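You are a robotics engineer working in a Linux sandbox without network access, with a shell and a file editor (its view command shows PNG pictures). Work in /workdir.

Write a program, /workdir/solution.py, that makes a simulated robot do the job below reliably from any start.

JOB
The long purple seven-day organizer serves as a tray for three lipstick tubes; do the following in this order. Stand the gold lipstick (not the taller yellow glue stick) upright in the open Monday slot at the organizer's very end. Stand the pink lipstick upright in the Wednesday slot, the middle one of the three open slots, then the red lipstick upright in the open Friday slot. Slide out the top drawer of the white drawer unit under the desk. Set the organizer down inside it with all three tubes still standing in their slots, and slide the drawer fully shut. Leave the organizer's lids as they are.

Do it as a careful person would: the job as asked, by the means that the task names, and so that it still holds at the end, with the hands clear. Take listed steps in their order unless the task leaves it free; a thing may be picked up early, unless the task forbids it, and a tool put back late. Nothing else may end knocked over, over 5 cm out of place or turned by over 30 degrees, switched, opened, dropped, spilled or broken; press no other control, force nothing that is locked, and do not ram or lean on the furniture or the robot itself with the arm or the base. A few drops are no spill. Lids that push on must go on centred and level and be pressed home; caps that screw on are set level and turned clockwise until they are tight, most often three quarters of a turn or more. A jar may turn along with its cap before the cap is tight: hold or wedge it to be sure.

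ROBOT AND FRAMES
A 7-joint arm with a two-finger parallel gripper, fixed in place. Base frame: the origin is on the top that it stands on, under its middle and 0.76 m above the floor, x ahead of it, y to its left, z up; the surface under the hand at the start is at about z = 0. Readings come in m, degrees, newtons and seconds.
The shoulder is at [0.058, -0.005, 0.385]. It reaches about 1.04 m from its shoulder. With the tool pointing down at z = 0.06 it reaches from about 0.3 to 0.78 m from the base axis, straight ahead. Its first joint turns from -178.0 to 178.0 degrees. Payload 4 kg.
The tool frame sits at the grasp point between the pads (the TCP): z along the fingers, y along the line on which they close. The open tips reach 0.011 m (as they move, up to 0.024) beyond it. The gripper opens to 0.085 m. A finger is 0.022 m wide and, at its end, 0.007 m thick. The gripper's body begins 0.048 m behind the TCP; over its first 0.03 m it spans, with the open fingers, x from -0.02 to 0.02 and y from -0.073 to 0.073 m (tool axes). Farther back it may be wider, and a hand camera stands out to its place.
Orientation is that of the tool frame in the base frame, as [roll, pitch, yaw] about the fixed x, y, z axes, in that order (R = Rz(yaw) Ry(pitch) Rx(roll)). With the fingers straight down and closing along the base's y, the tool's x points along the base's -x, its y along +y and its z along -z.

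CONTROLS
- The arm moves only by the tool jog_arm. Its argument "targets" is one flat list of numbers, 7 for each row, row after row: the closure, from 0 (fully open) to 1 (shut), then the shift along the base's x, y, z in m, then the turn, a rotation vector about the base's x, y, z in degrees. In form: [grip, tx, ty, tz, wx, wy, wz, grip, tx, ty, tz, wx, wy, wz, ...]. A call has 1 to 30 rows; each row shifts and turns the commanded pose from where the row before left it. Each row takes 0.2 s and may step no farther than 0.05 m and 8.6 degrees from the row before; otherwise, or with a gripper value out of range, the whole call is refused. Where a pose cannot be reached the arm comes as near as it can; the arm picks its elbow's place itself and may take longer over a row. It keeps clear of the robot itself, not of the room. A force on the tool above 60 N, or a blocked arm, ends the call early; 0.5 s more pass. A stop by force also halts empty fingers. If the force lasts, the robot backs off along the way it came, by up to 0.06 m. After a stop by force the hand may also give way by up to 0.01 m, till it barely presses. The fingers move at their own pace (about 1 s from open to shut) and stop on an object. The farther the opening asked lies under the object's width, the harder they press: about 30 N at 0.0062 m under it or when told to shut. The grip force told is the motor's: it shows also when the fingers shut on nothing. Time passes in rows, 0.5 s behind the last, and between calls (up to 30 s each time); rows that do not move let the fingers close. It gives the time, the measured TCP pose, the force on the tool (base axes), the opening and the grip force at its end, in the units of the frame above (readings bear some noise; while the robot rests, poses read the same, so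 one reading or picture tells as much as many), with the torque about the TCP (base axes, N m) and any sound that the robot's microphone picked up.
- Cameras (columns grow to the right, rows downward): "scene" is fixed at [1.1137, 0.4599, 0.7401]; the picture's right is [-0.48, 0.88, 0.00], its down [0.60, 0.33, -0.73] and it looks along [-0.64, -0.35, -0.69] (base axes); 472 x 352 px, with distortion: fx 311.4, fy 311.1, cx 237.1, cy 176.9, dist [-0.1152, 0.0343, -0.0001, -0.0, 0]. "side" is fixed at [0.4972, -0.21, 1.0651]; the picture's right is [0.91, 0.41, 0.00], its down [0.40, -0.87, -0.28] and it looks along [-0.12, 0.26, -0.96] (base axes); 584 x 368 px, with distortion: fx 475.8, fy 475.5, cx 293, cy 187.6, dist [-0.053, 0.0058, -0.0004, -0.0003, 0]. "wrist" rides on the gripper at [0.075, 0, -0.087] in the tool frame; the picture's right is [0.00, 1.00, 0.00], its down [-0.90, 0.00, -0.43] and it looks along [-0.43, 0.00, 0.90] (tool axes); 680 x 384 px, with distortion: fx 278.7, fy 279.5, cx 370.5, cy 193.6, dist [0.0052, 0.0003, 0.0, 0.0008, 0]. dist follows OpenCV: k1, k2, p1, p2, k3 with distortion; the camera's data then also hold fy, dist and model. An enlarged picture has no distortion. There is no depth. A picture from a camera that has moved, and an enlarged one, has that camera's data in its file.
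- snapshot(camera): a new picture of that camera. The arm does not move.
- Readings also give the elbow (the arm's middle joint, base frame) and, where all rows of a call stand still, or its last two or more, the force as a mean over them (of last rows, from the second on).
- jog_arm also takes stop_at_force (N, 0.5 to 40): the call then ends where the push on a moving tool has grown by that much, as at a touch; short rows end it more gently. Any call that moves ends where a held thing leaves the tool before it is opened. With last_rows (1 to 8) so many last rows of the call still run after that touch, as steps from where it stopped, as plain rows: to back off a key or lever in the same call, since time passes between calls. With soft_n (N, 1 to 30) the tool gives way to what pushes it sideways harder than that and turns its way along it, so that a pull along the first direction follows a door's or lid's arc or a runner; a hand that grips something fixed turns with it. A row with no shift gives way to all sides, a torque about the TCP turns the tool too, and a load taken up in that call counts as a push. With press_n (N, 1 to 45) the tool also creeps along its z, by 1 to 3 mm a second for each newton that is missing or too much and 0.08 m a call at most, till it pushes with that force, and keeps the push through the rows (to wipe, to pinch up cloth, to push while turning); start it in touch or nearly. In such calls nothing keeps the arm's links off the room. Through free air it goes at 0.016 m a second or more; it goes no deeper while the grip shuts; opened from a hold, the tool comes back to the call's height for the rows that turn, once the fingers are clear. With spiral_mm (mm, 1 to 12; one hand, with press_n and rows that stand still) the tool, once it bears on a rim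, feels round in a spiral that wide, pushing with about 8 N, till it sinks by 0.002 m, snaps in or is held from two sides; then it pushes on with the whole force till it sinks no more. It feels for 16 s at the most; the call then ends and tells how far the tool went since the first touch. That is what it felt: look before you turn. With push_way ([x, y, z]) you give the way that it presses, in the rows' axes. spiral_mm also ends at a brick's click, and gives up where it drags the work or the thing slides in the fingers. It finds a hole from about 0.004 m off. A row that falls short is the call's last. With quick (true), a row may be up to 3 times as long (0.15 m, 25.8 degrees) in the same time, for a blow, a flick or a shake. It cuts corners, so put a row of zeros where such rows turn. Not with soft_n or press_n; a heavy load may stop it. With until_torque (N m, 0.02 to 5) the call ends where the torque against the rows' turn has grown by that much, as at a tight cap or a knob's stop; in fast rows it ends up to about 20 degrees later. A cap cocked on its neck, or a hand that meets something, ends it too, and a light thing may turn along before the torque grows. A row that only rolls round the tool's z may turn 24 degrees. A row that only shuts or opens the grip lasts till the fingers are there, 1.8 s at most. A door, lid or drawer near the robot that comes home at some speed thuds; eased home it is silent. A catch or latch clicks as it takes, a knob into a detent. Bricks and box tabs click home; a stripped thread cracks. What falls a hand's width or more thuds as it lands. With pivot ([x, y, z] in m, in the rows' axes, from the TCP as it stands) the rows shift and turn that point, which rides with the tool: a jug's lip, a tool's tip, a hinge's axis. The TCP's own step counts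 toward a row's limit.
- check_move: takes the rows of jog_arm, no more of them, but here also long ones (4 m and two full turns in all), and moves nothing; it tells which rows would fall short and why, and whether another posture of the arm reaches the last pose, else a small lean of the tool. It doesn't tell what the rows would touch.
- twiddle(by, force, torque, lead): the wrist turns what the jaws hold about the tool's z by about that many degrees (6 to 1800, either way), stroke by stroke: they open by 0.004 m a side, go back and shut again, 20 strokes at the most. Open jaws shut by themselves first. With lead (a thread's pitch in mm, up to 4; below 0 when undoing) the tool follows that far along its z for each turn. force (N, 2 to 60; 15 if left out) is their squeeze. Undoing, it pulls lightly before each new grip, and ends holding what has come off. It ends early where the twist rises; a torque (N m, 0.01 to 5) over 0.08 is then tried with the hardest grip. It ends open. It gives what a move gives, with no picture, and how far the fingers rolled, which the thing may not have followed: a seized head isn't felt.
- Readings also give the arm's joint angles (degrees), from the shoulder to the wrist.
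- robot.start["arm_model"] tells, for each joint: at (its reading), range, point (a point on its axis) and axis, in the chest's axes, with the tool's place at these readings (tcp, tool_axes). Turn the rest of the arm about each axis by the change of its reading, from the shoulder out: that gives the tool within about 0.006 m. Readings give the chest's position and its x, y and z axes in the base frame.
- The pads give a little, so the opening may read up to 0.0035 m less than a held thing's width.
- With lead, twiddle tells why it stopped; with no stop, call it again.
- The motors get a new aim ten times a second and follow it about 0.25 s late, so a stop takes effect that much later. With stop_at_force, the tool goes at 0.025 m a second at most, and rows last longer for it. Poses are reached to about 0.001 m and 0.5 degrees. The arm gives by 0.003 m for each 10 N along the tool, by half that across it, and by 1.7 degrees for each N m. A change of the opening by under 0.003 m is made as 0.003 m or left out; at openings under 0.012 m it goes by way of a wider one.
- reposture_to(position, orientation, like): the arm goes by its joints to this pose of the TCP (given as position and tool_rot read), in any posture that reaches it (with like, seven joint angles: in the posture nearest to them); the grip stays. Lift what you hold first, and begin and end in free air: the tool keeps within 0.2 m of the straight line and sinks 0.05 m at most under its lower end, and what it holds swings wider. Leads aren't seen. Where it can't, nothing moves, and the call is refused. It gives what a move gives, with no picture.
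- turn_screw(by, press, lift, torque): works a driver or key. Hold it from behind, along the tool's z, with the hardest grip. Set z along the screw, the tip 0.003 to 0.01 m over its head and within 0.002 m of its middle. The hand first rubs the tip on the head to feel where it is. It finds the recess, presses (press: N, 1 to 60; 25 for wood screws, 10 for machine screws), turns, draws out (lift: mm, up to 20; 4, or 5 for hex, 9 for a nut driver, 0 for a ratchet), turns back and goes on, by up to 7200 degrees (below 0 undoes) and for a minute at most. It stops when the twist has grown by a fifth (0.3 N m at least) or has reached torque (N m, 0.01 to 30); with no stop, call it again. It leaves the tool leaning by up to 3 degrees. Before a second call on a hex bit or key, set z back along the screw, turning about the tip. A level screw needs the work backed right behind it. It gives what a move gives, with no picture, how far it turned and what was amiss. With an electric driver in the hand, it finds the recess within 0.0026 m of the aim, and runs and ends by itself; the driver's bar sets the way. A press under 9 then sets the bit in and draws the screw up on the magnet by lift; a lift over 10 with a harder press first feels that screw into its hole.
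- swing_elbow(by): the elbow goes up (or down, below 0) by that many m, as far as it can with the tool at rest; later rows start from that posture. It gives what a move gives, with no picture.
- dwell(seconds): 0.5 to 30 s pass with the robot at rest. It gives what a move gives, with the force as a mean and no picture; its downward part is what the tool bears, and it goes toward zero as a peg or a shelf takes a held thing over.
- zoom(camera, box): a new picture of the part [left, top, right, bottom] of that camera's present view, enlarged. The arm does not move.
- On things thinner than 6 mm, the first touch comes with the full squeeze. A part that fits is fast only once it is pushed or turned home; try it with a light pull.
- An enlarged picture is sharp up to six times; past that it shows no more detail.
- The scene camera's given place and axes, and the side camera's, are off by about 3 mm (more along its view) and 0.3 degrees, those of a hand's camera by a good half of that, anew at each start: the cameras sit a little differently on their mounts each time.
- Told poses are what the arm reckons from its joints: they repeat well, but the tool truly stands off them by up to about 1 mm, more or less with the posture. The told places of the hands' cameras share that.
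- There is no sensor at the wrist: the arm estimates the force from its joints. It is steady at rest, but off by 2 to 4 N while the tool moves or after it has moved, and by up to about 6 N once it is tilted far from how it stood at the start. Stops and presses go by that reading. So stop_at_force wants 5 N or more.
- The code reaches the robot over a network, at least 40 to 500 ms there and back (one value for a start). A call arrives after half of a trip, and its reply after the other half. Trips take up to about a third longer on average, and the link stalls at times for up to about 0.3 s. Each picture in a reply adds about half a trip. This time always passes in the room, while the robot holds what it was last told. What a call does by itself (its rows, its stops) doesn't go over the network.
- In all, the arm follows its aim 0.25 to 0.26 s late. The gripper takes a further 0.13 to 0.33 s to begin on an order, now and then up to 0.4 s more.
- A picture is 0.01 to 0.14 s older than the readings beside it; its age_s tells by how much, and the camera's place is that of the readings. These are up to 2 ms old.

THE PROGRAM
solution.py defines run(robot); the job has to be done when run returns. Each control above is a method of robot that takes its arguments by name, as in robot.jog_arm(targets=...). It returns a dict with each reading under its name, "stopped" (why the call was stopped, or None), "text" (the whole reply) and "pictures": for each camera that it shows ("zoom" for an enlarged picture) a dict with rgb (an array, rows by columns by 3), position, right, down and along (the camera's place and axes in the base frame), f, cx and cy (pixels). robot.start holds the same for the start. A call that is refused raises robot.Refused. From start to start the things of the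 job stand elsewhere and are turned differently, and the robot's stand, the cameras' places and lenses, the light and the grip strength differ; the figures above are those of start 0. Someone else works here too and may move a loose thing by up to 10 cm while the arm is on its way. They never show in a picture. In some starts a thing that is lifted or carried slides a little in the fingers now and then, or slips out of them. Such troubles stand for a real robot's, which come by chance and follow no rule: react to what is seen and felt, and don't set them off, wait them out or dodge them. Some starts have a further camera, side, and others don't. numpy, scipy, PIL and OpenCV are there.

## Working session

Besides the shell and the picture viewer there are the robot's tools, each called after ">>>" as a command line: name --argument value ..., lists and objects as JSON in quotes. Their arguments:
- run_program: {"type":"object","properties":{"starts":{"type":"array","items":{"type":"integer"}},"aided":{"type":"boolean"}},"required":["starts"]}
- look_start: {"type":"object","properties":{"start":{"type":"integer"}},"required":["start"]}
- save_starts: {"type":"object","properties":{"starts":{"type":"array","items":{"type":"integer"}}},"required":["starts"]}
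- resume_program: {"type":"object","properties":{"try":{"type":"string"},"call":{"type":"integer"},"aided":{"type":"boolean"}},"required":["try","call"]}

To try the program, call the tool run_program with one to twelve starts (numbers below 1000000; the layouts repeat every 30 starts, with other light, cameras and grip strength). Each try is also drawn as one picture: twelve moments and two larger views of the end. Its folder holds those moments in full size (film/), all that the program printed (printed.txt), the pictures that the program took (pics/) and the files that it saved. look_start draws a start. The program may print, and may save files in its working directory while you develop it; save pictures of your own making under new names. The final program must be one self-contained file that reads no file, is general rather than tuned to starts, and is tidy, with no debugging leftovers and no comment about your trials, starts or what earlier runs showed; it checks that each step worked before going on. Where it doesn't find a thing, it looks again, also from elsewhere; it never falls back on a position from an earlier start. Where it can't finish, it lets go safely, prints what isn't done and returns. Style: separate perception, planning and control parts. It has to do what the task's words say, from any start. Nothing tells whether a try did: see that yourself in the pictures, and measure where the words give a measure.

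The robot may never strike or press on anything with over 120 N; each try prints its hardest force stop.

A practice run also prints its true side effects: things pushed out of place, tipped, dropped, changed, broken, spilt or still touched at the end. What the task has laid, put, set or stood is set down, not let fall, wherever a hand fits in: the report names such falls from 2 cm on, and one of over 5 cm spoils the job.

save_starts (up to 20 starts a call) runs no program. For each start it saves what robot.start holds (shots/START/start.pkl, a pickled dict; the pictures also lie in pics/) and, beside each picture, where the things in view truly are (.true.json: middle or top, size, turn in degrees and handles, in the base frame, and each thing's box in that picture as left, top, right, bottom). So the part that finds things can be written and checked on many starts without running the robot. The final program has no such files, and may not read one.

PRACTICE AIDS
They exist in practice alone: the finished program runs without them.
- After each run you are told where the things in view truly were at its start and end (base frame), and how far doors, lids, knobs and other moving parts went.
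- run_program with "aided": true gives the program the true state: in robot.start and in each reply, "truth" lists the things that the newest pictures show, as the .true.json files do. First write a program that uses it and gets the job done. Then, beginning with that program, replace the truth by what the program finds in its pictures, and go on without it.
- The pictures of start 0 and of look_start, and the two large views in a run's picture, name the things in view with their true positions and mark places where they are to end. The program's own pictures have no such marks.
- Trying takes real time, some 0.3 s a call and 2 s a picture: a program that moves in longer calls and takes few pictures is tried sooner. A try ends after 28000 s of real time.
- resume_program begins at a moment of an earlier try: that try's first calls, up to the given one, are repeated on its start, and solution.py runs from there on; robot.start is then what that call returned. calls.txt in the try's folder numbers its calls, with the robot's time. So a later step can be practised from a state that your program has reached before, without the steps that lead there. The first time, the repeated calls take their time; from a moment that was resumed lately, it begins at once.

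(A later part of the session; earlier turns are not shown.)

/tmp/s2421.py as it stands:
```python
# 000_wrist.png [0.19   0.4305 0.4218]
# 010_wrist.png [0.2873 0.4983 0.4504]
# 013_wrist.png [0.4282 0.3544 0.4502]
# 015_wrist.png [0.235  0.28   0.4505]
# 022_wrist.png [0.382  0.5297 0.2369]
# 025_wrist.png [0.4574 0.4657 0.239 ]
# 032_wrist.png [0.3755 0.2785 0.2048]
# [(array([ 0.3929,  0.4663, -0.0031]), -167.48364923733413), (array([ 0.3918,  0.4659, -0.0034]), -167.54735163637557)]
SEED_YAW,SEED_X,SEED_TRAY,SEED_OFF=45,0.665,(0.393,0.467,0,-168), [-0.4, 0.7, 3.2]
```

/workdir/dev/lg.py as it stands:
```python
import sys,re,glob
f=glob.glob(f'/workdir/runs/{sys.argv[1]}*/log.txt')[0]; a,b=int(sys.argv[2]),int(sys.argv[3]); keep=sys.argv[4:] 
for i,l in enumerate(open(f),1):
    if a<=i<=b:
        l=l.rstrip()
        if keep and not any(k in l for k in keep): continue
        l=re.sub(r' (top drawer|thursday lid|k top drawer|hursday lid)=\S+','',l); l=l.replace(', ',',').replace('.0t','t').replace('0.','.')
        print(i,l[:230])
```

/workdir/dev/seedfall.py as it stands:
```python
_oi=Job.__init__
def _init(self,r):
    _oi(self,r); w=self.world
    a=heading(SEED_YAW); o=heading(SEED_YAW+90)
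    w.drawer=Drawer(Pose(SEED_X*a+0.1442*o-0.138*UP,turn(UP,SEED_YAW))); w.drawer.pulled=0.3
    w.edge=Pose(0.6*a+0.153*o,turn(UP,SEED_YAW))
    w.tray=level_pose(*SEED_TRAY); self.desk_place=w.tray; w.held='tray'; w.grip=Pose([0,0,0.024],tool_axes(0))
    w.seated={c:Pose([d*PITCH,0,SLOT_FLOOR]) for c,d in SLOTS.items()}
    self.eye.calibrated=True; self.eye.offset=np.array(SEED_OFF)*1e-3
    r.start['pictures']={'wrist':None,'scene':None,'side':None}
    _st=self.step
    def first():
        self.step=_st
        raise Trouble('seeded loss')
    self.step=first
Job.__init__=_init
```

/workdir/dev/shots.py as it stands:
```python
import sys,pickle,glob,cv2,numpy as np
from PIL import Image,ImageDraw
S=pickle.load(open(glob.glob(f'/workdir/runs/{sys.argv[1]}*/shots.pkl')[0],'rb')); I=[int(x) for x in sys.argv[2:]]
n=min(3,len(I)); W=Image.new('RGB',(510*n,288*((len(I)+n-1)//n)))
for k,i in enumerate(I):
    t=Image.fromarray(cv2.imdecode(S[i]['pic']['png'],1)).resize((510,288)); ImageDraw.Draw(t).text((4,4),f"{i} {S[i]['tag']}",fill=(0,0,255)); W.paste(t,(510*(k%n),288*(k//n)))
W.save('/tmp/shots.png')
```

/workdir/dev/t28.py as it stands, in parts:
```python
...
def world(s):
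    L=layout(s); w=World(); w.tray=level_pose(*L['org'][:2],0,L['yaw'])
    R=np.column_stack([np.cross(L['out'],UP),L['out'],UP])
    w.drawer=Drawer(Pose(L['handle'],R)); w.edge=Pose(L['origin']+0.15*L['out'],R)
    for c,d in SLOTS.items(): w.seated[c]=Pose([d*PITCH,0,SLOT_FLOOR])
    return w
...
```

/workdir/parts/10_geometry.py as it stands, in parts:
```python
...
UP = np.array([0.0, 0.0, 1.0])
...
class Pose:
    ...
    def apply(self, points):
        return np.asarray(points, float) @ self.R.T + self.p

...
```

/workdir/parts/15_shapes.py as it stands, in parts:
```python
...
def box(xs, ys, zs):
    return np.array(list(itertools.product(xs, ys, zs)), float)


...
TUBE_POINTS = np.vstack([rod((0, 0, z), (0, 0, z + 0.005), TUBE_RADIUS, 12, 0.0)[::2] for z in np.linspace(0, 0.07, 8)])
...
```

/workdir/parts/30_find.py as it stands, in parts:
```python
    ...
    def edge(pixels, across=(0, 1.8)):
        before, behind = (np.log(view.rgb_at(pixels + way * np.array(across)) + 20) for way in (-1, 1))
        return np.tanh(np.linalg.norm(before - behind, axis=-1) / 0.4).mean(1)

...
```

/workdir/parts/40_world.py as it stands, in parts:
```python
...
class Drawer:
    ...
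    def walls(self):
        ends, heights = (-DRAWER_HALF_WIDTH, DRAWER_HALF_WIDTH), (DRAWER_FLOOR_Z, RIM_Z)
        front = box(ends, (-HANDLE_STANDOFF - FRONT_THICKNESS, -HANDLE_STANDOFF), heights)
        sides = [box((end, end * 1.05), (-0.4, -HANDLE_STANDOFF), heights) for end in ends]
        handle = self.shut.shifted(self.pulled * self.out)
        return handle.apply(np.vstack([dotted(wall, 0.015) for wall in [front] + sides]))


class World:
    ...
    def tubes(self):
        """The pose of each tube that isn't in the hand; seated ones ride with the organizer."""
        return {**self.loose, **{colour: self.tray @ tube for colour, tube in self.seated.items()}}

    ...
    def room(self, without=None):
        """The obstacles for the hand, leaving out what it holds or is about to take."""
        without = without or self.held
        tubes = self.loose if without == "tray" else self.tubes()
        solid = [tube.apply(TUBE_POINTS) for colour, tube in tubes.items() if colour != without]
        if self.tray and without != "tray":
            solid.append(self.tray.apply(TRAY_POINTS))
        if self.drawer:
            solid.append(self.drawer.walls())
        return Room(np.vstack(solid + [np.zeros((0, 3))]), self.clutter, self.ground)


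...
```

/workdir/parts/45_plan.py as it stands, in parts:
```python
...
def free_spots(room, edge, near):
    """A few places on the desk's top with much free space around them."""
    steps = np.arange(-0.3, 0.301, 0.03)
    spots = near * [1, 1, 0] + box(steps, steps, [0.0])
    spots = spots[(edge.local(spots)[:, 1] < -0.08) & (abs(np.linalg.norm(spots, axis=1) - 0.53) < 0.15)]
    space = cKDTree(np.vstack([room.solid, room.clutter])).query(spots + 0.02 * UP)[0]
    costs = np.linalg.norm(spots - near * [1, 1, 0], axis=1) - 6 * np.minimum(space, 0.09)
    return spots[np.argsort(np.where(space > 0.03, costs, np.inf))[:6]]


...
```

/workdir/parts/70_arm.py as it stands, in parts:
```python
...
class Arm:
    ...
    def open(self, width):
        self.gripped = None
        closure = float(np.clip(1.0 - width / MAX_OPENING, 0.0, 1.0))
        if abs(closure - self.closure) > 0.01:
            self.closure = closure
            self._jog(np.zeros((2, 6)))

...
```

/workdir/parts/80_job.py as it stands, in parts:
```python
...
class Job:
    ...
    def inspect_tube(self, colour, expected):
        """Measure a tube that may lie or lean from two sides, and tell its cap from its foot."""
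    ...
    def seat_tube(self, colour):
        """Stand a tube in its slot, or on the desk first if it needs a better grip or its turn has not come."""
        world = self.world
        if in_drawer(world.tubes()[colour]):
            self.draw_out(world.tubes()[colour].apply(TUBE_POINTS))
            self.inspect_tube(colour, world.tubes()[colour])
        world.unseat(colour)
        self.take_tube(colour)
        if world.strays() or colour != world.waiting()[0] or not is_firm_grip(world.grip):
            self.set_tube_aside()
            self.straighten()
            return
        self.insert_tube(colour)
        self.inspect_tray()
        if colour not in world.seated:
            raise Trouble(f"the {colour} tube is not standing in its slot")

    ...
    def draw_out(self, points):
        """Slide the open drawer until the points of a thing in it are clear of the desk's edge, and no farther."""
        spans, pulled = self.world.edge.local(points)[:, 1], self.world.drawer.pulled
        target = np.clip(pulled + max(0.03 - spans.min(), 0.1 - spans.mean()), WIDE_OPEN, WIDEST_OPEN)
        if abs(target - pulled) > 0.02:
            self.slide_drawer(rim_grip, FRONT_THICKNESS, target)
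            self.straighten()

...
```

```bash
cd /workdir && wc -l runs/074*/log.txt; python3 dev/lg.py 074 1 2000 '##' | cut -c1-90; python3 dev/lg.py 074 30 140 | cut -c1-170
```

```text
825 runs/074_start2421/log.txt
1 ## Trouble: seeded loss
214 ## Trouble: the fingers have lost what they held
307 ## Trouble: the hand did not get to [ .33   .714 -.172]: stopped in row 13: the force 
389 ## Trouble: the hand did not get to [ .33   .714 -.172]: it fell short
471 ## Trouble: the hand did not get to [ .331  .714 -.172]: it fell short
553 ## Trouble: the hand did not get to [ .331  .714 -.172]: stopped in row 11: the force 
666 ## Trouble: the fingers have lost what they held
733 ## Trouble: there is no clear way to the gold tube
748 ## Trouble: there is no clear way to the gold tube
763 ## Trouble: there is no clear way to the gold tube
823 ## Trouble: there is no clear way to the gold tube
825 ## Not done: standing the gold tube in its slot,standing the pink tube in its slot,sta
30 329 slide_drawer<draw_out 4 [.0521,.7063,-.0672] [179,-20,45] F [7,-11,6] w .0252 30 [105,83,19,52,-3,36,-57]
31 330 slide_drawer<draw_out 4 [.0521,.7063,-.0672] [179,-20,45] F [1,0,1] w .0252 30 [105,83,19,53,-3,35,-57]
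32 332 slide_drawer<draw_out 2 [.0521,.7063,-.0672] [179,-20,45] F [1,0,0] w .0461 0 [105,83,19,53,-3,35,-57]
33 334 slide_drawer<draw_out 7 [.0511,.7055,-.0258] [-180,-20,45] F [0,0,0] w .0461 0 [105,77,18,58,-2,34,-56]
34 337 slide_drawer<draw_out 6 [.0291,.7258,.0523] [-180,-20,45] F [-1,-1,-1] w .0461 0 [106,72,19,53,-2,44,-56]
35 339 look_at_drawer<read_drawer 4 [.0001,.7415,.0527] [180,-30,45] F [0,0,0] w .0461 0 [107,73,6,54,31,43,-82]
36 341 look_at_drawer<read_drawer 2 [-.0,.7411,.0304] [-180,-30,45] F [0,0,0] w .0461 0 [108,75,7,53,31,41,-84]
37   PIC 3  TRUE lips[.278,.758,-.196]y-133t90 lips[.167,.729,-.196]y-157t90 lips[.202,.628,-.196]y-134t90 pill[.272,.653,-.18]y-93t3
38     drawer_travel  .3649 .5s
39 344 straighten<draw_out 8 [-.0004,.7405,.2497] [-180,-30,45] F [-1,0,-1] w .0461 0 [106,57,3,50,27,59,-71]
40 347 straighten<draw_out 12 [.3705,.6417,.2496] [-180,-30,15] F [-1,0,-2] w .0461 0 [79,52,10,61,22,53,-71]
41 349 straighten<draw_out 5 [.3705,.6418,.3501] [-180,-30,15] F [0,0,0] w .0461 0 [78,48,9,51,21,66,-65]
42 351 straighten<draw_out 9 [.2499,.4333,.3507] [-180,-30,15] F [-1,0,1] w .0461 0 [80,18,-5,104,38,53,-92]
43 356 REPOSTURE True [.25,.433,.351] [63,25,-4,85,2,70,-8] None
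44 360 look_at<inspect_tray 11 [.2604,.6524,.3509] [-180,0,-3] F [1,-1,0] w .0461 0 [73,67,13,2,-12,111,-76]
45 362 look_at<inspect_tray 12 [.2619,.653,-.0317] [180,0,-3] F [0,0,1] w .0461 0 [77,82,14,40,-17,59,-69]
46   PIC 4  TRUE lips[.278,.758,-.196]y-133t90 lips[.167,.729,-.196]y-157t90 lips[.202,.628,-.196]y-134t90 pill[.272,.653,-.18]y-93t3
47     find_tray  ([271.2,651.5,-183.7] y-93.3 t.0) 2.3s
48     tube_in_slot ['gold'] None .1s
49     tube_in_slot ['pink'] None .1s
50     tube_in_slot ['red'] None .1s
51     lid_angle  .0000 .0s
52 367 grip_tray<latch_lid 2 [.2618,.6528,-.0314] [180,0,-3] F [0,0,1] w .066 0 [77,82,14,40,-17,59,-69]
53 370 grip_tray<latch_lid 14 [.2694,.6517,-.0323] [180,0,87] F [-1,0,-1] w .066 0 [72,82,-2,40,2,58,14]
54 371 grip_tray<latch_lid 3 [.2689,.6513,-.0692] [-180,0,87] F [0,0,0] w .066 0 [72,87,-2,36,2,58,14]
55   PIC 5  TRUE lips[.278,.758,-.196]y-133t90 lips[.167,.729,-.196]y-157t90 lips[.202,.628,-.196]y-134t90 pill[.272,.653,-.18]y-93t3
56     find_tray  ([27.9,652.0,-187.9] y-93.1 t.0) 2.0s
57 375 grip_tray<latch_lid 3 [.269,.6524,-.0787] [180,0,87] F [-1,0,-1] w .066 0 [72,88,-2,35,2,57,14]
58 379 grip_tray<latch_lid_NEAR2 18 [.2691,.6529,-.1556] [-180,0,87] F [0,0,0] w .066 0 [72,100,-2,20,2,60,15]
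59 380 grip_tray<latch_lid_NEAR1 2 [.269,.6528,-.1557] [-180,0,87] F [0,0,1] w .0439 27 [72,100,-2,20,2,60,15]
60 382 latch_lid<mend_lid 4 [.2689,.6524,-.156] [180,0,87] F [1,0,4] w .0439 27 [72,100,-2,21,2,59,14]
61 383 latch_lid<mend_lid 4 [.2688,.6523,-.1558] [180,0,87] F [1,1,6] w .0439 26 [72,99,-2,22,2,59,14]
62 384 latch_lid<mend_lid 4 [.2689,.6524,-.1559] [180,0,87] F [0,0,10] w .0439 26 [72,99,-1,22,2,58,14]
63 386 latch_lid<mend_lid 4 [.2688,.6525,-.1561] [179,0,87] F [0,-2,15] w .0439 26 [72,99,-1,23,2,58,14]
64 387 latch_lid<mend_lid 4 [.2688,.6528,-.1565] [179,-1,87] F [0,-2,17] w .0439 26 [72,99,-1,24,2,57,14]
65 389 latch_lid<mend_lid 4 [.2686,.6532,-.1587] [179,-1,87] F [0,0,17] w .0444 28 [72,99,-1,24,2,56,14]
66 390 latch_lid<mend_lid 4 [.268,.653,-.1601] [179,-1,87] F [0,0,19] w .0449 29 [72,99,-1,24,2,56,14]
67 391 latch_lid<mend_lid 4 [.2675,.6522,-.1646] [179,-1,87] F [1,1,16] w .0456 30 [72,99,-1,24,2,55,14]
68 393 latch_lid<mend_lid 7 [.2669,.6516,-.1647] [179,-1,87] F [0,0,0] w .0456 30 [72,99,-1,25,2,55,14]
69 395 release_tray<latch_lid_NEAR0 2 [.2668,.6515,-.1649] [179,-1,87] F [0,0,-1] w .0665 0 [72,99,-1,25,2,55,14]
70 397 release_tray<latch_lid_NEAR0 11 [.2669,.6515,-.0644] [179,-1,87] F [0,0,0] w .0665 0 [73,84,0,41,0,53,14]
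71 399 look_at<inspect_tray 3 [.2675,.6517,-.0345] [179,-1,87] F [1,0,-1] w .0665 0 [73,81,0,43,0,54,14]
72 402 look_at<inspect_tray 14 [.2597,.6528,-.0348] [180,0,-3] F [1,-1,-1] w .0665 0 [77,82,15,40,-18,59,-69]
73   PIC 6  TRUE lips[.277,.758,-.196]y-133t90 lips[.167,.729,-.196]y-157t90 lips[.202,.628,-.196]y-134t90 pill[.27,.651,-.18]y-93t3
74     find_tray  ([267.1,65.8,-186.9] y-92.7 t.0) 3.7s
75     tube_in_slot ['gold'] None .1s
76     tube_in_slot ['pink'] None .1s
77     tube_in_slot ['red'] None .1s
78     lid_angle  .0000 .0s
79 410 grip_tray<latch_lid 14 [.2658,.6501,-.0356] [-180,0,87] F [0,0,0] w .0665 0 [72,82,-1,40,1,58,14]
80 411 grip_tray<latch_lid 3 [.2658,.6515,-.0725] [-180,0,87] F [0,0,-1] w .0665 0 [72,87,-1,36,1,58,14]
81   PIC 7  TRUE lips[.277,.758,-.196]y-133t90 lips[.167,.729,-.196]y-157t90 lips[.202,.628,-.196]y-134t90 pill[.27,.651,-.18]y-93t3
82     find_tray  ([268.5,649.6,-188.6] y-92.9 t.0) 1.6s
83 414 grip_tray<latch_lid 3 [.2657,.6496,-.0796] [-180,0,87] F [1,0,0] w .0665 0 [72,87,-1,37,1,56,15]
84 418 grip_tray<latch_lid_NEAR2 18 [.2674,.6492,-.1567] [180,0,87] F [0,0,-1] w .0665 0 [72,98,-1,25,1,56,14]
85 420 grip_tray<latch_lid_NEAR1 2 [.2672,.6489,-.1572] [180,0,87] F [0,-1,0] w .0461 30 [72,99,-1,23,1,58,14]
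86 421 latch_lid<mend_lid 4 [.2674,.6495,-.1573] [180,0,87] F [0,-2,2] w .0461 30 [72,99,-1,24,1,58,14]
87 422 latch_lid<mend_lid 4 [.2671,.6494,-.1574] [179,0,87] F [0,-1,7] w .0461 30 [72,99,-1,24,2,57,14]
88 424 latch_lid<mend_lid 4 [.2669,.6491,-.1574] [179,0,87] F [0,-1,10] w .0456 30 [72,98,-1,24,2,57,14]
89 425 latch_lid<mend_lid 4 [.2668,.6491,-.1576] [179,0,87] F [1,-2,14] w .0456 30 [72,98,-1,25,2,56,14]
90 427 latch_lid<mend_lid 4 [.2669,.6492,-.1577] [179,0,87] F [0,-4,16] w .0456 30 [72,98,-1,26,2,56,14]
91 428 latch_lid<mend_lid 4 [.267,.6494,-.1581] [179,-1,87] F [0,-3,20] w .0456 29 [72,98,-1,26,2,55,14]
92 429 latch_lid<mend_lid 4 [.267,.6495,-.1588] [179,-1,87] F [0,-3,24] w .0456 30 [72,98,-1,27,2,54,14]
93 431 latch_lid<mend_lid 4 [.267,.6495,-.1612] [179,-1,87] F [1,-2,22] w .0456 29 [72,98,-1,27,2,54,14] ['heard: click']
94 432 latch_lid<mend_lid 4 [.2671,.6494,-.1638] [179,-1,87] F [2,-2,24] w .0456 29 [72,98,-1,27,2,54,14]
95 434 latch_lid<mend_lid 9 [.2667,.6489,-.1638] [179,-1,87] F [1,-2,0] w .0456 30 [72,98,-1,27,2,54,14]
96 436 release_tray<latch_lid_NEAR0 2 [.2667,.6489,-.1638] [179,-1,86] F [1,-1,0] w .066 0 [72,98,-1,27,2,54,13]
97 439 release_tray<latch_lid_NEAR0 11 [.2667,.649,-.0641] [179,-1,86] F [0,0,-1] w .066 0 [73,84,1,42,0,53,14]
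98 440 look_at<inspect_tray 3 [.2669,.6496,-.0353] [179,-1,86] F [-1,-2,-1] w .066 0 [73,81,1,44,0,54,14]
99 444 look_at<inspect_tray 14 [.2585,.6494,-.0354] [180,0,-2] F [0,-1,-2] w .066 0 [78,82,15,42,-18,58,-68]
100   PIC 8  TRUE lips[.278,.76,-.196]y-132t90 lips[.167,.73,-.196]y-157t90 lips[.202,.628,-.196]y-134t90 pill[.27,.651,-.18]y-93t3
101     find_tray  ([267.6,65.5,-186.5] y-93.6 t.0) 3.9s
102     tube_in_slot ['gold'] None .1s
103     tube_in_slot ['pink'] None .1s
104     tube_in_slot ['red'] None .1s
105     lid_angle  .0000 .0s
106 451 grip_tray<take_tray 14 [.2661,.6504,-.0355] [-180,0,86] F [0,-1,-1] w .066 0 [72,82,-1,40,1,58,14]
107 453 grip_tray<take_tray 3 [.2652,.65,-.073] [180,0,87] F [1,-1,0] w .066 0 [72,86,0,37,1,56,14]
108   PIC 9  TRUE lips[.278,.76,-.196]y-132t90 lips[.167,.73,-.196]y-157t90 lips[.202,.628,-.196]y-134t90 pill[.27,.651,-.18]y-93t3
109     find_tray  ([268.6,65.1,-189.4] y-93.9 t.0) 2.2s
110 456 grip_tray<take_tray 3 [.2668,.6507,-.0794] [180,0,86] F [1,0,0] w .066 0 [72,87,0,36,1,56,13]
111 461 grip_tray<take_tray_NEAR0 20 [.2672,.651,-.166] [-180,0,86] F [1,-1,0] w .066 0 [72,101,-1,20,0,59,14]
112 462 grip_tray<take_tray_NEAR0 2 [.2673,.651,-.166] [-180,0,86] F [1,-1,2] w .0463 30 [72,101,-1,20,0,59,14]
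113 464 take_tray<fetch_tray 6 [.2662,.6496,-.1353] [-180,0,86] F [1,-1,-2] w .0456 30 [72,95,-1,28,1,56,14]
114   PIC 10  TRUE lips[.278,.76,-.196]y-132t90 lips[.167,.73,-.196]y-157t90 lips[.202,.628,-.196]y-134t90 pill[.27,.65,-.15]y-93t3
115     held_tray  ([269.1,65.7,-159.4] y-93.4 t2.6) .3s
116 468 set_tray_down<fetch_tray 14 [.2664,.6499,.0545] [-180,0,87] F [0,0,-2] w .0456 30 [72,73,1,44,-1,63,15]
117 472 set_tray_down<fetch_tray 18 [.3921,.469,.0538] [180,2,12] F [1,-1,-2] w .0456 30 [61,61,13,76,-18,47,-30]
118   PIC 11  TRUE lips[.278,.76,-.196]y-132t90 lips[.167,.73,-.196]y-157t90 lips[.202,.628,-.196]y-134t90 pill[.393,.466,.039]y-168t1
119     held_tray  ([392.9,466.1,29.3] y-168.1 t.5) .3s
120 476 set_tray_down<fetch_tray 23 [.3929,.4692,.025] [180,2,12] F [0,-2,2] w .0456 29 [60,64,13,75,-18,45,-29] ['stopped in row 16: the force on the tool changed by as 
121 478 release_tray<set_tray_down_NEAR0 2 [.3929,.4691,.025] [180,2,12] F [0,-1,0] w .0655 0 [60,64,13,75,-18,45,-29]
122 481 release_tray<set_tray_down_NEAR0 11 [.3923,.4696,.1247] [180,2,12] F [0,-1,1] w .0655 0 [61,54,14,75,-16,54,-31]
123 483 straighten<survey 6 [.3922,.4691,.2501] [180,2,12] F [1,0,0] w .0655 0 [62,45,15,69,-13,70,-34]
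124 484 straighten<survey 2 [.3921,.4689,.2497] [180,2,12] F [1,0,0] w .0655 0 [62,45,15,69,-13,70,-34]
125 485 straighten<survey 5 [.3925,.4691,.3503] [180,2,12] F [1,-1,-1] w .0655 0 [61,41,16,58,-11,85,-36]
126 487 straighten<survey 5 [.3197,.384,.3499] [180,2,12] F [1,0,0] w .0655 0 [66,25,18,85,-9,73,-36]
127 489 REPOSTURE True [.321,.384,.35] [54,24,-2,86,1,70,-6] None
128 491 survey 2 [.321,.384,.3503] [-180,0,50] F [0,0,0] w .0197 0 [54,24,-2,86,1,70,-6]
129 492 survey 5 [.2643,.4686,.3498] [180,-20,50] F [0,0,0] w .0197 0 [70,18,-1,99,11,44,-28]
130 493 survey 2 [.2654,.4692,.3428] [-180,-20,50] F [0,0,0] w .0197 0 [69,19,-1,99,10,44,-27]
131   PIC 12  TRUE lips[.278,.76,-.196]y-132t90 lips[.167,.73,-.196]y-157t90 lips[.202,.628,-.196]y-134t90 pill[.394,.466,.01]y-168t0
132 496 survey 8 [.4055,.3246,.3435] [180,-20,50] F [0,0,-1] w .0197 0 [39,14,-2,107,-4,40,11]
133   PIC 13  TRUE lips[.278,.76,-.196]y-132t90 lips[.167,.73,-.196]y-157t90 lips[.202,.628,-.196]y-134t90 pill[.394,.466,.01]y-168t0
134 498 survey 8 [.2129,.2522,.3417] [180,-20,50] F [0,0,-1] w .0197 0 [48,-10,-13,132,2,38,-13]
135   PIC 14  TRUE lips[.278,.76,-.196]y-132t90 lips[.167,.73,-.196]y-157t90 lips[.202,.628,-.196]y-134t90 pill[.394,.466,.01]y-168t0
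136     find_tray  ([392.7,465.6,-.4] y-168.4 t.0) .8s
137     find_tube ['gold'] ([308.3,731.6,-195.2] y.0 t9.0) 2.5s
138     find_tube ['pink'] ([181.2,691.0,-195.2] y.0 t9.0) 3.6s
139     find_tube ['red'] ([23.2,598.8,-195.2] y.0 t9.0) 2.4s
140     find_clutter  n=16071 .3s
```

View /workdir/runs/074_start2421/film.png

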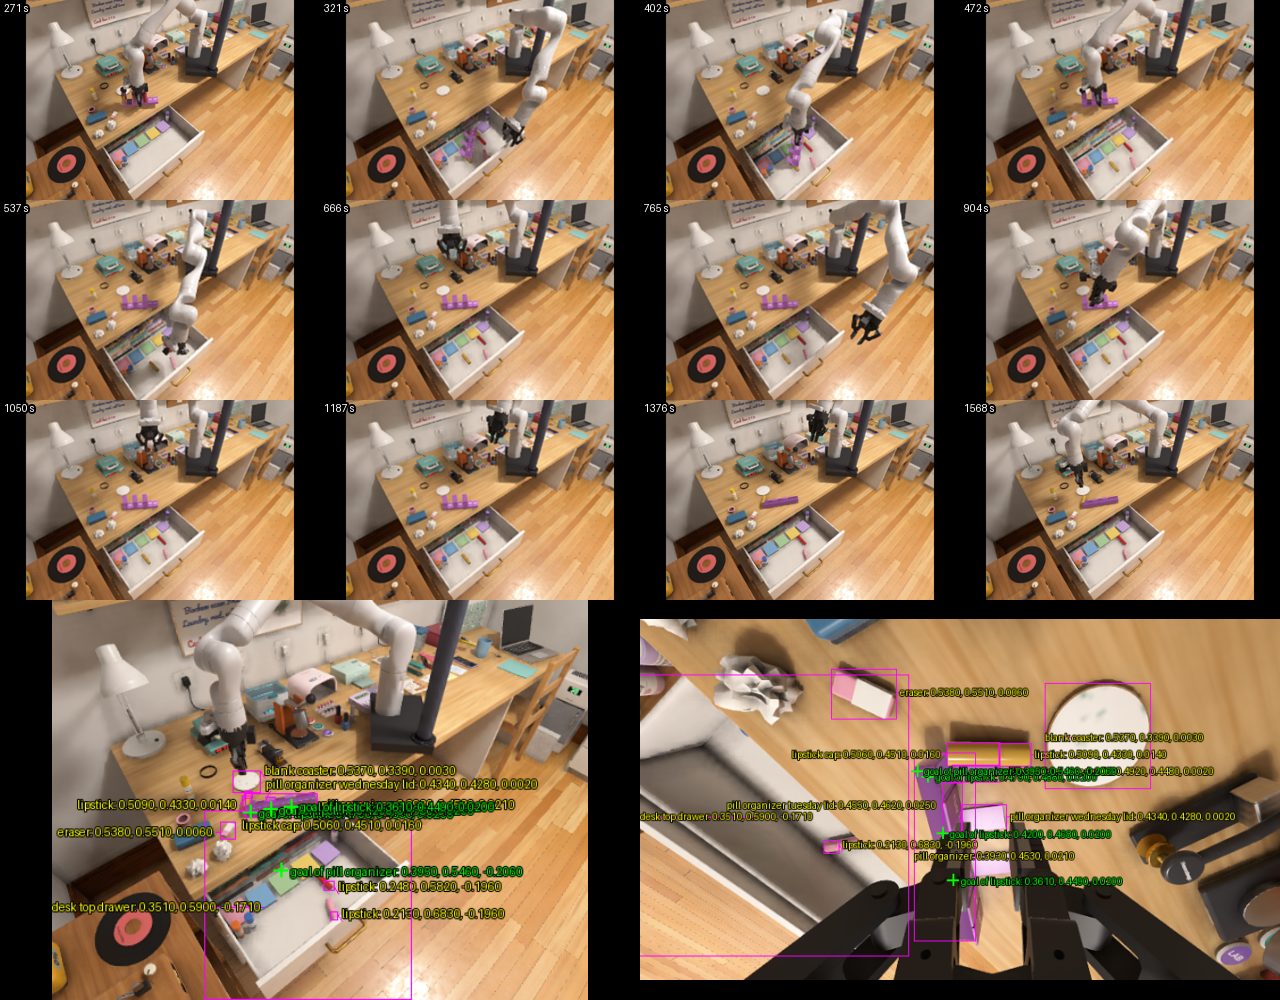

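```bash
cd /workdir && python3 dev/lg.py 074 186 215 | cut -c1-175; echo; python3 dev/lg.py 074 298 307 | cut -c1-175; echo;  python3 dev/lg.py 074 384 389 | cut -c1-175; echo; python3 dev/lg.py 074 626 667 | cut -c1-175
```

```text
186 578 straighten<draw_out 8 [-.0003,.7405,.2493] [-180,-30,45] F [-2,0,0] w .0461 0 [107,57,4,51,26,59,-71]
187 581 straighten<draw_out 12 [.3711,.6422,.2496] [180,-30,15] F [0,1,0] w .0461 0 [79,53,9,61,23,53,-71]
188 583 straighten<draw_out 5 [.3713,.6422,.3492] [180,-30,15] F [-1,1,-1] w .0461 0 [78,48,8,51,21,66,-64]
189 586 straighten<draw_out 9 [.2501,.4325,.3504] [-180,-30,15] F [0,0,0] w .0461 0 [80,18,-5,104,38,53,-92]
190 591 REPOSTURE True [.25,.433,.349] [63,25,-4,85,2,70,-8] None
191     unreachable ([327.6,70.6,-32.6] y95.3 t18.0)
192     unreachable ([327.6,70.6,27.4] y95.3 t18.0)
193     unreachable ([33.9,701.5,27.4] y115.3 t18.0)
194     unreachable ([333.7,703.6,27.4] y135.3 t18.0)
195 594 look_at<inspect_tube 9 [.3364,.6049,.3501] [-180,-30,95] F [0,0,0] w .0461 0 [46,37,-20,75,-7,45,39]
196 597 look_at<inspect_tube 11 [.3362,.6049,.0012] [180,-30,96] F [1,-1,-1] w .0461 0 [44,71,-23,84,-2,5,49]
197   PIC 28  TRUE lips[.324,.714,-.196]y-132t90 lips[.213,.683,-.196]y-157t90 lips[.248,.582,-.196]y-134t90 pill[.394,.466,.01]y-168t0
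198   PIC 29  TRUE lips[.324,.714,-.196]y-132t90 lips[.213,.683,-.196]y-157t90 lips[.248,.582,-.196]y-134t90 pill[.394,.466,.01]y-168t0
199 600 look_at<inspect_tube 10 [.2393,.6491,.0011] [180,-30,36] F [1,0,0] w .0461 0 [108,78,46,79,-55,23,-16]
200 603 look_at<inspect_tube 5 [.2397,.6495,-.0976] [-180,-30,35] F [-1,1,0] w .0461 0 [106,88,42,72,-57,17,-19]
201   PIC 30  TRUE lips[.324,.714,-.196]y-132t90 lips[.213,.683,-.196]y-157t90 lips[.248,.582,-.196]y-134t90 pill[.394,.466,.01]y-168t0
202   PIC 31  TRUE lips[.324,.714,-.196]y-132t90 lips[.213,.683,-.196]y-157t90 lips[.248,.582,-.196]y-134t90 pill[.394,.466,.01]y-168t0
203     find_tube ['gold'] ([354.0,684.8,-195.2] y.0 t9.0) 2.9s
204     cap_first ['gold'] ([299.2,735.6,-193.2] y137.6 t93.4) .0s
205 608 hover_over_tube<take_tube 2 [.2396,.6491,-.0968] [-180,-30,35] F [-1,1,0] w .0499 0 [106,88,42,72,-56,17,-19]
206 612 hover_over_tube<take_tube 16 [.3338,.6992,-.097] [164,-18,142] F [0,-1,-1] w .0499 0 [58,88,-14,46,-3,28,85]
207 613 hover_over_tube<take_tube 2 [.3333,.7006,-.1113] [164,-18,142] F [0,-1,0] w .0499 0 [58,90,-15,44,-3,28,86]
208   PIC 32  TRUE lips[.324,.714,-.196]y-132t90 lips[.213,.683,-.196]y-157t90 lips[.248,.582,-.196]y-134t90 pill[.394,.466,.01]y-168t0
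209     follow_tube ['gold'] ([299.4,735.4,-193.2] y137.6 t93.4) .2s
210 616 take_tube<seat_tube 4 [.3342,.6984,-.1232] [164,-18,142] F [2,0,-1] w .0499 0 [58,92,-15,43,-2,28,86]
211 619 take_tube<seat_tube 12 [.3349,.6996,-.1704] [164,-18,142] F [2,0,0] w .0499 0 [58,99,-16,34,-2,29,87]
212 621 take_tube<seat_tube 2 [.335,.6996,-.1704] [164,-18,142] F [2,0,0] w .0204 18 [58,99,-16,34,-2,29,87]
213 623 take_tube<seat_tube 6 [.3347,.7,-.1314] [164,-18,142] F [2,0,0] w .0137 0 [58,93,-16,41,-2,28,87] ['stopped in row 6: the held thing left the tool; the commanded pose 
214 ## Trouble: the fingers have lost what they held
215 626 let_go<recover 2 [.3345,.7001,-.1316] [164,-18,142] F [1,-1,0] w .0377 0 [58,93,-16,41,-2,28,87]

298     find_tube ['gold'] ([36.3,686.9,-195.2] y.0 t9.0) 2.6s
299     cap_first ['gold'] ([308.5,74.8,-193.7] y133.9 t93.0) .0s
300 742 hover_over_tube<take_tube 2 [.2467,.6522,-.0984] [180,-30,35] F [-1,-1,0] w .0288 0 [104,88,41,71,-51,17,-24]
301 746 hover_over_tube<take_tube 16 [.3312,.7142,-.0979] [162,-32,143] F [2,0,-1] w .0288 0 [44,100,-50,43,29,30,83]
302 747 hover_over_tube<take_tube 2 [.33,.7135,-.1126] [162,-32,142] F [1,-1,1] w .0288 0 [44,101,-50,41,29,29,84]
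303   PIC 54  TRUE lips[.332,.717,-.196]y-136t90 lips[.213,.683,-.196]y-157t90 lips[.248,.582,-.196]y-134t90 pill[.394,.466,.01]y-168t0
304     follow_tube ['gold'] ([307.9,74.5,-193.7] y133.9 t93.0) .2s
305 749 take_tube<seat_tube 3 [.3296,.7141,-.1217] [162,-32,143] F [0,-1,0] w .0288 0 [45,102,-51,39,29,30,85]
306 752 take_tube<seat_tube_NEAR10 13 [.3268,.7221,-.1582] [161,-32,144] F [0,0,-1] w .0288 0 [47,108,-54,31,28,31,91] ['the wrist leant on something,up to 42 N','hardest pres
307 ## Trouble: the hand did not get to [ .33   .714 -.172]: stopped in row 13: the force on the tool changed by as much as was asked; the commanded pose now lies on the row's

384 880 hover_over_tube<take_tube 2 [.3294,.7141,-.1121] [162,-32,142] F [0,-1,0] w .0288 0 [42,106,-67,41,55,34,72] ['hardest press of base,trunk or arm so far: 34 N']
385   PIC 76  TRUE lips[.332,.717,-.196]y-136t90 lips[.213,.683,-.196]y-157t90 lips[.248,.582,-.196]y-134t90 pill[.394,.466,.01]y-168t0
386     follow_tube ['gold'] ([308.4,74.9,-194.3] y133.9 t92.6) .2s
387 881 take_tube<seat_tube 3 [.331,.7142,-.1209] [162,-32,142] F [1,0,0] w .0288 0 [42,107,-68,39,55,34,74] ['hardest press of base,trunk or arm so far: 34 N']
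388 884 take_tube<seat_tube_NEAR12 13 [.3266,.7224,-.1622] [162,-32,144] F [1,0,0] w .0288 0 [47,112,-72,29,52,36,84] ['the wrist leant on something,up to 29 N','hardest press
389 ## Trouble: the hand did not get to [ .33   .714 -.172]: it fell short

626     find_tube ['gold'] ([361.1,687.3,-195.2] y.0 t9.0) 1.1s
627     cap_first ['gold'] ([361.0,687.4,-197.3] y132.6 t87.8) .0s
628 1241 hover_over_tube<take_tube 2 [.2487,.654,-.0975] [-180,-30,35] F [-2,0,0] w .0509 0 [100,85,32,70,-24,12,-43] ['hardest press of base,trunk or arm so far: 34 N']
629 1245 hover_over_tube<take_tube 15 [.3282,.719,-.0976] [165,-2,133] F [0,0,0] w .0509 0 [70,94,-6,26,15,47,54] ['hardest press of base,trunk or arm so far: 34 N']
630 1246 hover_over_tube<take_tube 2 [.328,.719,-.113] [165,-2,133] F [0,0,0] w .0509 0 [70,96,-6,24,15,46,54] ['hardest press of base,trunk or arm so far: 34 N']
631   PIC 142  TRUE lips[.333,.718,-.196]y-137t90 lips[.213,.683,-.196]y-157t90 lips[.248,.582,-.196]y-134t90 pill[.394,.466,.01]y-168t0
632     follow_tube ['gold'] ([361.7,686.6,-197.3] y132.6 t87.8) .1s
633 1248 take_tube<seat_tube 4 [.3279,.7175,-.123] [165,-2,132] F [0,0,-1] w .0509 0 [70,97,-6,23,15,46,54] ['hardest press of base,trunk or arm so far: 34 N']
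634 1252 take_tube<seat_tube 13 [.3282,.716,-.173] [165,-2,132] F [0,0,0] w .0509 0 [72,110,-3,2,10,54,57] ['hardest press of base,trunk or arm so far: 34 N']
635 1254 take_tube<seat_tube 2 [.3283,.7166,-.1718] [165,-2,133] F [0,-2,2] w .0204 17 [72,110,-3,2,10,54,58] ['hardest press of base,trunk or arm so far: 34 N']
636 1256 take_tube<seat_tube 6 [.3295,.7199,-.1336] [165,-2,133] F [0,0,-2] w .0204 18 [73,100,12,16,-8,50,60] ['hardest press of base,trunk or arm so far: 34 N']
637   PIC 143  TRUE lips[.336,.723,-.158]y-137t90 lips[.213,.683,-.196]y-157t90 lips[.248,.582,-.196]y-134t90 pill[.394,.466,.01]y-168t0
638     held_tube ['gold'] ([363.3,691.8,-156.3] y-88.0 t9.7) .1s
639 1260 set_tube_aside<seat_tube 14 [.329,.7199,.154] [165,-2,133] F [-1,0,0] w .0204 18 [74,68,10,37,-4,60,63] ['hardest press of base,trunk or arm so far: 34 N']
640 1268 set_tube_aside<seat_tube 32 [.519,.4163,.1541] [166,-3,-77] F [-1,-1,0] w .0204 18 [50,71,37,38,-36,93,-105] ['hardest press of base,trunk or arm so far: 34 N']
641 1270 set_tube_aside<seat_tube 6 [.516,.4168,.0744] [165,-3,-77] F [1,0,-1] w .0204 17 [50,76,35,40,-37,86,-104] ['hardest press of base,trunk or arm so far: 34 N']
642   PIC 144  TRUE lips[.51,.417,.05]y13t90 lips[.213,.683,-.196]y-157t90 lips[.248,.582,-.196]y-134t90 pill[.387,.471,.018]y-162t29
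643     held_tube ['gold'] ([50.8,458.1,52.3] y83.3 t91.5) .1s
644 1274 set_tube_aside<seat_tube_NEAR3 23 [.5171,.4165,.038] [165,-3,-77] F [0,0,2] w .0204 17 [50,80,36,39,-39,84,-103] ['hardest press of base,trunk or arm so far: 34 N','s
645 1276 release_tube<set_tube_aside_NEAR5 2 [.5166,.416,.0378] [165,-3,-77] F [0,0,0] w .0343 0 [50,80,36,39,-39,83,-103] ['hardest press of base,trunk or arm so far: 34 N']
646 1277 release_tube<set_tube_aside_NEAR5 4 [.5168,.4159,.0338] [165,-3,-77] F [0,-1,0] w .0343 0 [50,80,36,39,-39,83,-103] ['hardest press of base,trunk or arm so far: 34 N'
647 1280 release_tube<set_tube_aside_NEAR7 7 [.5167,.4166,.0679] [165,-3,-77] F [1,-2,-1] w .0343 0 [50,77,36,40,-38,86,-104] ['hardest press of base,trunk or arm so far: 34 N
648   PIC 145  TRUE lips[.512,.416,.013]y14t86 lips[.213,.683,-.196]y-157t90 lips[.248,.582,-.196]y-134t90 pill[.393,.453,.021]y-162t83
649     follow_tube ['gold'] ([503.0,457.3,16.0] y84.5 t91.6) .1s
650     tube_clings ['gold'] False .1s
651 1282 release_tube<set_tube_aside 5 [.5165,.4163,.1038] [165,-3,-77] F [0,-2,0] w .0343 0 [50,74,36,40,-37,88,-104] ['hardest press of base,trunk or arm so far: 34 N']
652 1284 straighten<seat_tube 6 [.5165,.4159,.2498] [165,-3,-77] F [1,-1,-1] w .0343 0 [48,66,36,30,-34,104,-108] ['hardest press of base,trunk or arm so far: 34 N']
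653 1285 straighten<seat_tube 2 [.5162,.4162,.2497] [165,-3,-77] F [1,0,0] w .0343 0 [48,66,36,30,-34,104,-108] ['hardest press of base,trunk or arm so far: 34 N']
654 1286 straighten<seat_tube 5 [.5162,.4164,.3224] [166,-3,-77] F [1,-1,0] w .0343 0 [42,66,24,11,-27,118,-116] ['out of reach,approached as far as the arm can: row 4 (row 4:
655 1288 straighten<seat_tube 7 [.3892,.3139,.3495] [166,-3,-77] F [1,-1,0] w .0343 0 [56,34,27,75,-17,90,-106] ['hardest press of base,trunk or arm so far: 34 N']
656 1294 REPOSTURE True [.389,.314,.35] [44,23,0,88,0,69,-5] None
657 1303 hover_over_tube<take_tube 2 [.3893,.3137,.3499] [-180,0,39] F [-1,-1,-1] w .0293 0 [44,22,0,89,0,69,-4] ['hardest press of base,trunk or arm so far: 34 N']
658 1306 hover_over_tube<take_tube 11 [.5115,.4086,.3497] [180,-17,102] F [0,-1,0] w .0293 0 [25,40,-19,64,-3,70,64] ['hardest press of base,trunk or arm so far: 34 N']
659 1309 hover_over_tube<take_tube 9 [.5124,.4095,.0902] [180,-17,102] F [0,-1,0] w .0293 0 [25,59,-18,79,0,37,68] ['hardest press of base,trunk or arm so far: 34 N']
660   PIC 146  TRUE lips[.512,.416,.013]y14t86 lips[.213,.683,-.196]y-157t90 lips[.248,.582,-.196]y-134t90 pill[.393,.453,.021]y-162t83
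661     follow_tube ['gold'] ([502.4,458.3,16.0] y84.5 t91.6) .1s
662 1310 take_tube<seat_tube 4 [.5127,.4105,.0788] [180,-16,102] F [0,0,0] w .0293 0 [25,60,-18,79,1,36,68] ['hardest press of base,trunk or arm so far: 34 N']
663 1313 take_tube<seat_tube_CLUT4 12 [.5128,.4097,.0293] [180,-17,102] F [1,0,0] w .0293 0 [25,65,-18,78,1,31,69] ['hardest press of base,trunk or arm so far: 34 N']
664 1315 take_tube<seat_tube_CLUT5 2 [.5127,.4097,.0293] [180,-17,102] F [1,0,0] w .0216 23 [25,65,-18,78,1,31,69] ['hardest press of base,trunk or arm so far: 34 N']
665 1317 take_tube<seat_tube_CLUT4 6 [.5118,.4098,.0684] [180,-16,102] F [1,0,-1] w .0137 0 [25,61,-18,79,0,35,69] ['hardest press of base,trunk or arm so far: 34 N','stopped 
666 ## Trouble: the fingers have lost what they held
667 1320 let_go<recover 2 [.5118,.4098,.0682] [180,-16,102] F [1,0,-2] w .0377 0 [25,61,-18,79,0,35,69] ['hardest press of base,trunk or arm so far: 34 N']
```

```bash
cd /workdir && python3 - <<'P'
def sub(f,a,b,n=1):
    s=open(f).read(); assert s.count(a)==n,(f,a,s.count(a)); open(f,'w').write(s.replace(a,b))
J='parts/80_job.py'; W='parts/40_world.py'; P='parts/45_plan.py'
sub(W,"            solid.append(self.drawer.walls())\n","            solid += [self.drawer.walls(), self.edge.apply(box(np.arange(-0.6, 0.6, 0.015), [0.01], (-0.03, 0.0)))]\n")
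sub(P,'''    space = cKDTree(np.vstack''','''    spots = spots[cKDTree(room.solid).query(spots + 0.04 * UP)[0] > 0.065]
    space = cKDTree(np.vstack''')
sub(J,'''            self.draw_out(world.tubes()[colour].apply(TUBE_POINTS))
            self.inspect_tube(colour, world.tubes()[colour])
''','''            self.draw_out(world.tubes()[colour].apply(TUBE_POINTS))
        if world.tubes()[colour].tilt > 50:
            self.inspect_tube(colour, world.tubes()[colour])
''')
P
./build.sh /tmp/s2421.py dev/seedfall.py dev/wrap.py; python3 dev/shots.py 074 12 13 14 31 32 143
```

```text
1955 solution.py
```

View /tmp/shots.png

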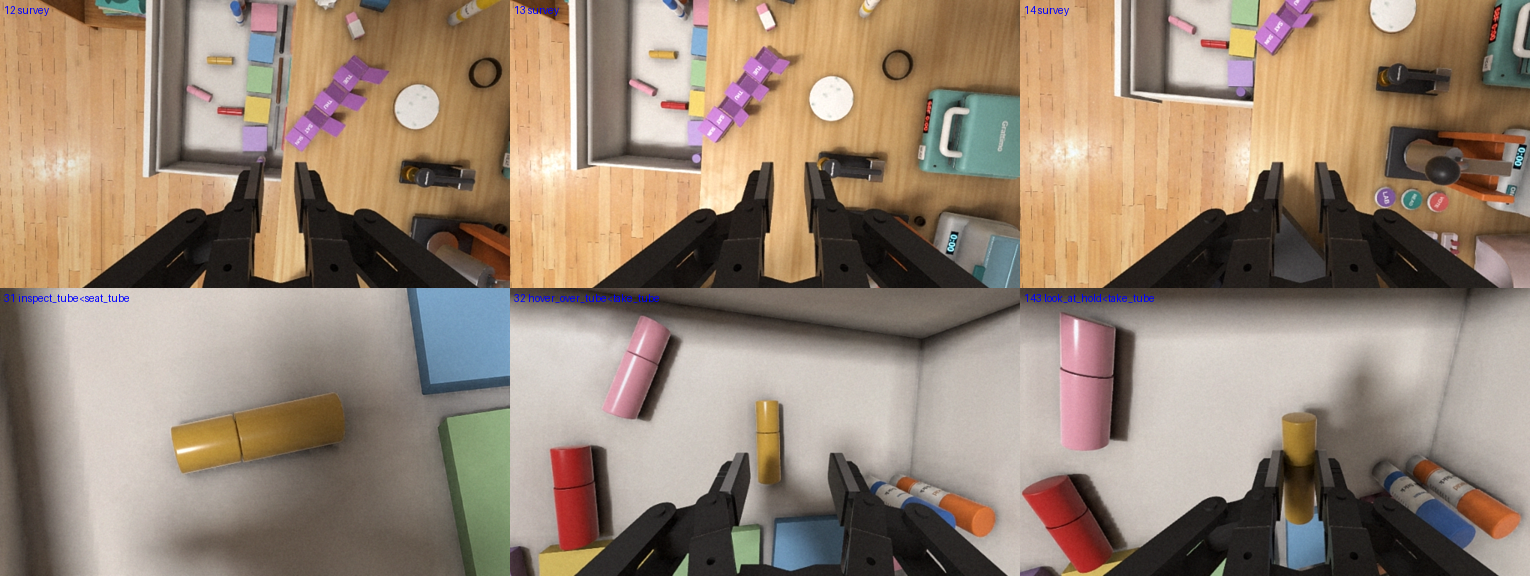

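>>> resume_program --try "071_start2421" --call 165 --aided true

```text
start 2421: the program ran to its end; ended at 1403 s after 663 calls; force stops 0; side effects: lipstick tipped; lipstick tipped; gold lipstick tipped; picture: runs/075_start2421/film.png
truly, at the start (base frame, m): lipstick middle [0.311, 0.24, 0.033], turned 45.0 degrees; pill organizer Monday cell top [0.484, 0.487, 0.004], turned -168.0 degrees; lipstick middle [0.431, 0.346, 0.033], turned 45.0 degrees; pill organizer Wednesday cell top [0.424, 0.473, 0.004], turned -168.0 degrees; lipstick middle [0.233, 0.29, 0.033], turned 45.0 degrees; pill organizer Friday cell top [0.363, 0.46, 0.004], turned -168.0 degrees; desk top drawer middle [0.563, 0.378, -0.171], slid to 0.0 (shut 0.0, open 0.447); pill organizer middle [0.393, 0.467, 0.01], turned -168.0 degrees; pill organizer friday lid middle [0.37, 0.427, 0.039], turned to 125.0 degrees (shut 0.0, open 125.0); pill organizer sunday lid middle [0.302, 0.449, 0.022], turned to -0.0 degrees (shut 0.0, open 125.0); lipstick cap middle [0.233, 0.29, 0.052], turned 45.0 degrees; pill organizer saturday lid middle [0.332, 0.456, 0.022], turned to -0.0 degrees (shut 0.0, open 125.0); lipstick cap middle [0.431, 0.346, 0.052], turned 45.0 degrees; pill organizer wednesday lid middle [0.431, 0.44, 0.039], turned to 125.0 degrees (shut 0.0, open 125.0); pill organizer thursday lid middle [0.393, 0.47, 0.022], turned to -0.0 degrees (shut 0.0, open 125.0); lipstick cap middle [0.311, 0.24, 0.052], turned 45.0 degrees
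truly, at the end (base frame, m): lipstick middle [0.324, 0.715, -0.196], turned -132.0 degrees; pill organizer Monday cell top [0.485, 0.487, 0.004], turned -168.0 degrees; lipstick middle [0.213, 0.683, -0.196], turned -157.0 degrees; pill organizer Wednesday cell top [0.424, 0.474, 0.004], turned -168.0 degrees; lipstick middle [0.248, 0.582, -0.196], turned -134.0 degrees; pill organizer Friday cell top [0.364, 0.461, 0.004], turned -168.0 degrees; desk top drawer middle [0.351, 0.59, -0.171], slid to 0.2998 (shut 0.0, open 0.447); pill organizer middle [0.394, 0.468, 0.01], turned -168.0 degrees; desk pedestal drawer1 top [0.394, 0.546, -0.206], turned -135.0 degrees; pill organizer sunday lid middle [0.302, 0.452, 0.022], turned to -0.0 degrees (shut 0.0, open 125.0); pill organizer saturday lid middle [0.333, 0.458, 0.022], turned to -0.0 degrees (shut 0.0, open 125.0); pill organizer thursday lid middle [0.393, 0.471, 0.022], turned to 0.1 degrees (shut 0.0, open 125.0); pill organizer friday lid middle [0.371, 0.428, 0.039], turned to 125.0 degrees (shut 0.0, open 125.0); pill organizer wednesday lid middle [0.431, 0.441, 0.039], turned to 125.0 degrees (shut 0.0, open 125.0); pill organizer tuesday lid middle [0.454, 0.484, 0.022], turned to -0.0 degrees (shut 0.0, open 125.0); pill organizer monday lid middle [0.492, 0.454, 0.039], turned to 125.0 degrees (shut 0.0, open 125.0)
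truly, parts that move: desk top drawer slides from 0 (shut) to 447 (open) mm: 0 at the start, 0 to 364.5 on the way, 299.8 at the end; pill organizer friday lid turns from 0 (shut) to 125 (open) degrees: 125 at the start, 125 to 125 on the way, 125 at the end; pill organizer sunday lid turns from 0 (shut) to 125 (open) degrees: -0 at the start, -0 to -0 on the way, -0 at the end; pill organizer saturday lid turns from 0 (shut) to 125 (open) degrees: -0 at the start, -0 to -0 on the way, -0 at the end; pill organizer wednesday lid turns from 0 (shut) to 125 (open) degrees: 125 at the start, 125 to 125 on the way, 125 at the end; pill organizer thursday lid turns from 0 (shut) to 125 (open) degrees: -0 at the start, -0 to 20.1 on the way, 0.1 at the end; pill organizer tuesday lid turns from 0 (shut) to 125 (open) degrees: -0 at the start, -0 to -0 on the way, -0 at the end; pill organizer monday lid turns from 0 (shut) to 125 (open) degrees: 125 at the start, 125 to 125 on the way, 125 at the end
Trouble: seeded loss
Trouble: there is no clear way to a close look
Trouble: there is no clear way to a close look
Trouble: there is no clear way to a close look
Trouble: there is no clear way to a close look
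Trouble: there is no clear way to a close look
Trouble: there is no clear way to a close look
Trouble: there is no clear way to a close look
Trouble: there is no clear way to a close look
Trouble: there is no clear way to a close look
Trouble: there is no clear way to a close look
Not done: standing the gold tube in its slot, standing the pink tube in its slot, standing the red tube in its slot, putting the organizer in the drawer, shutting the drawer on it.
```

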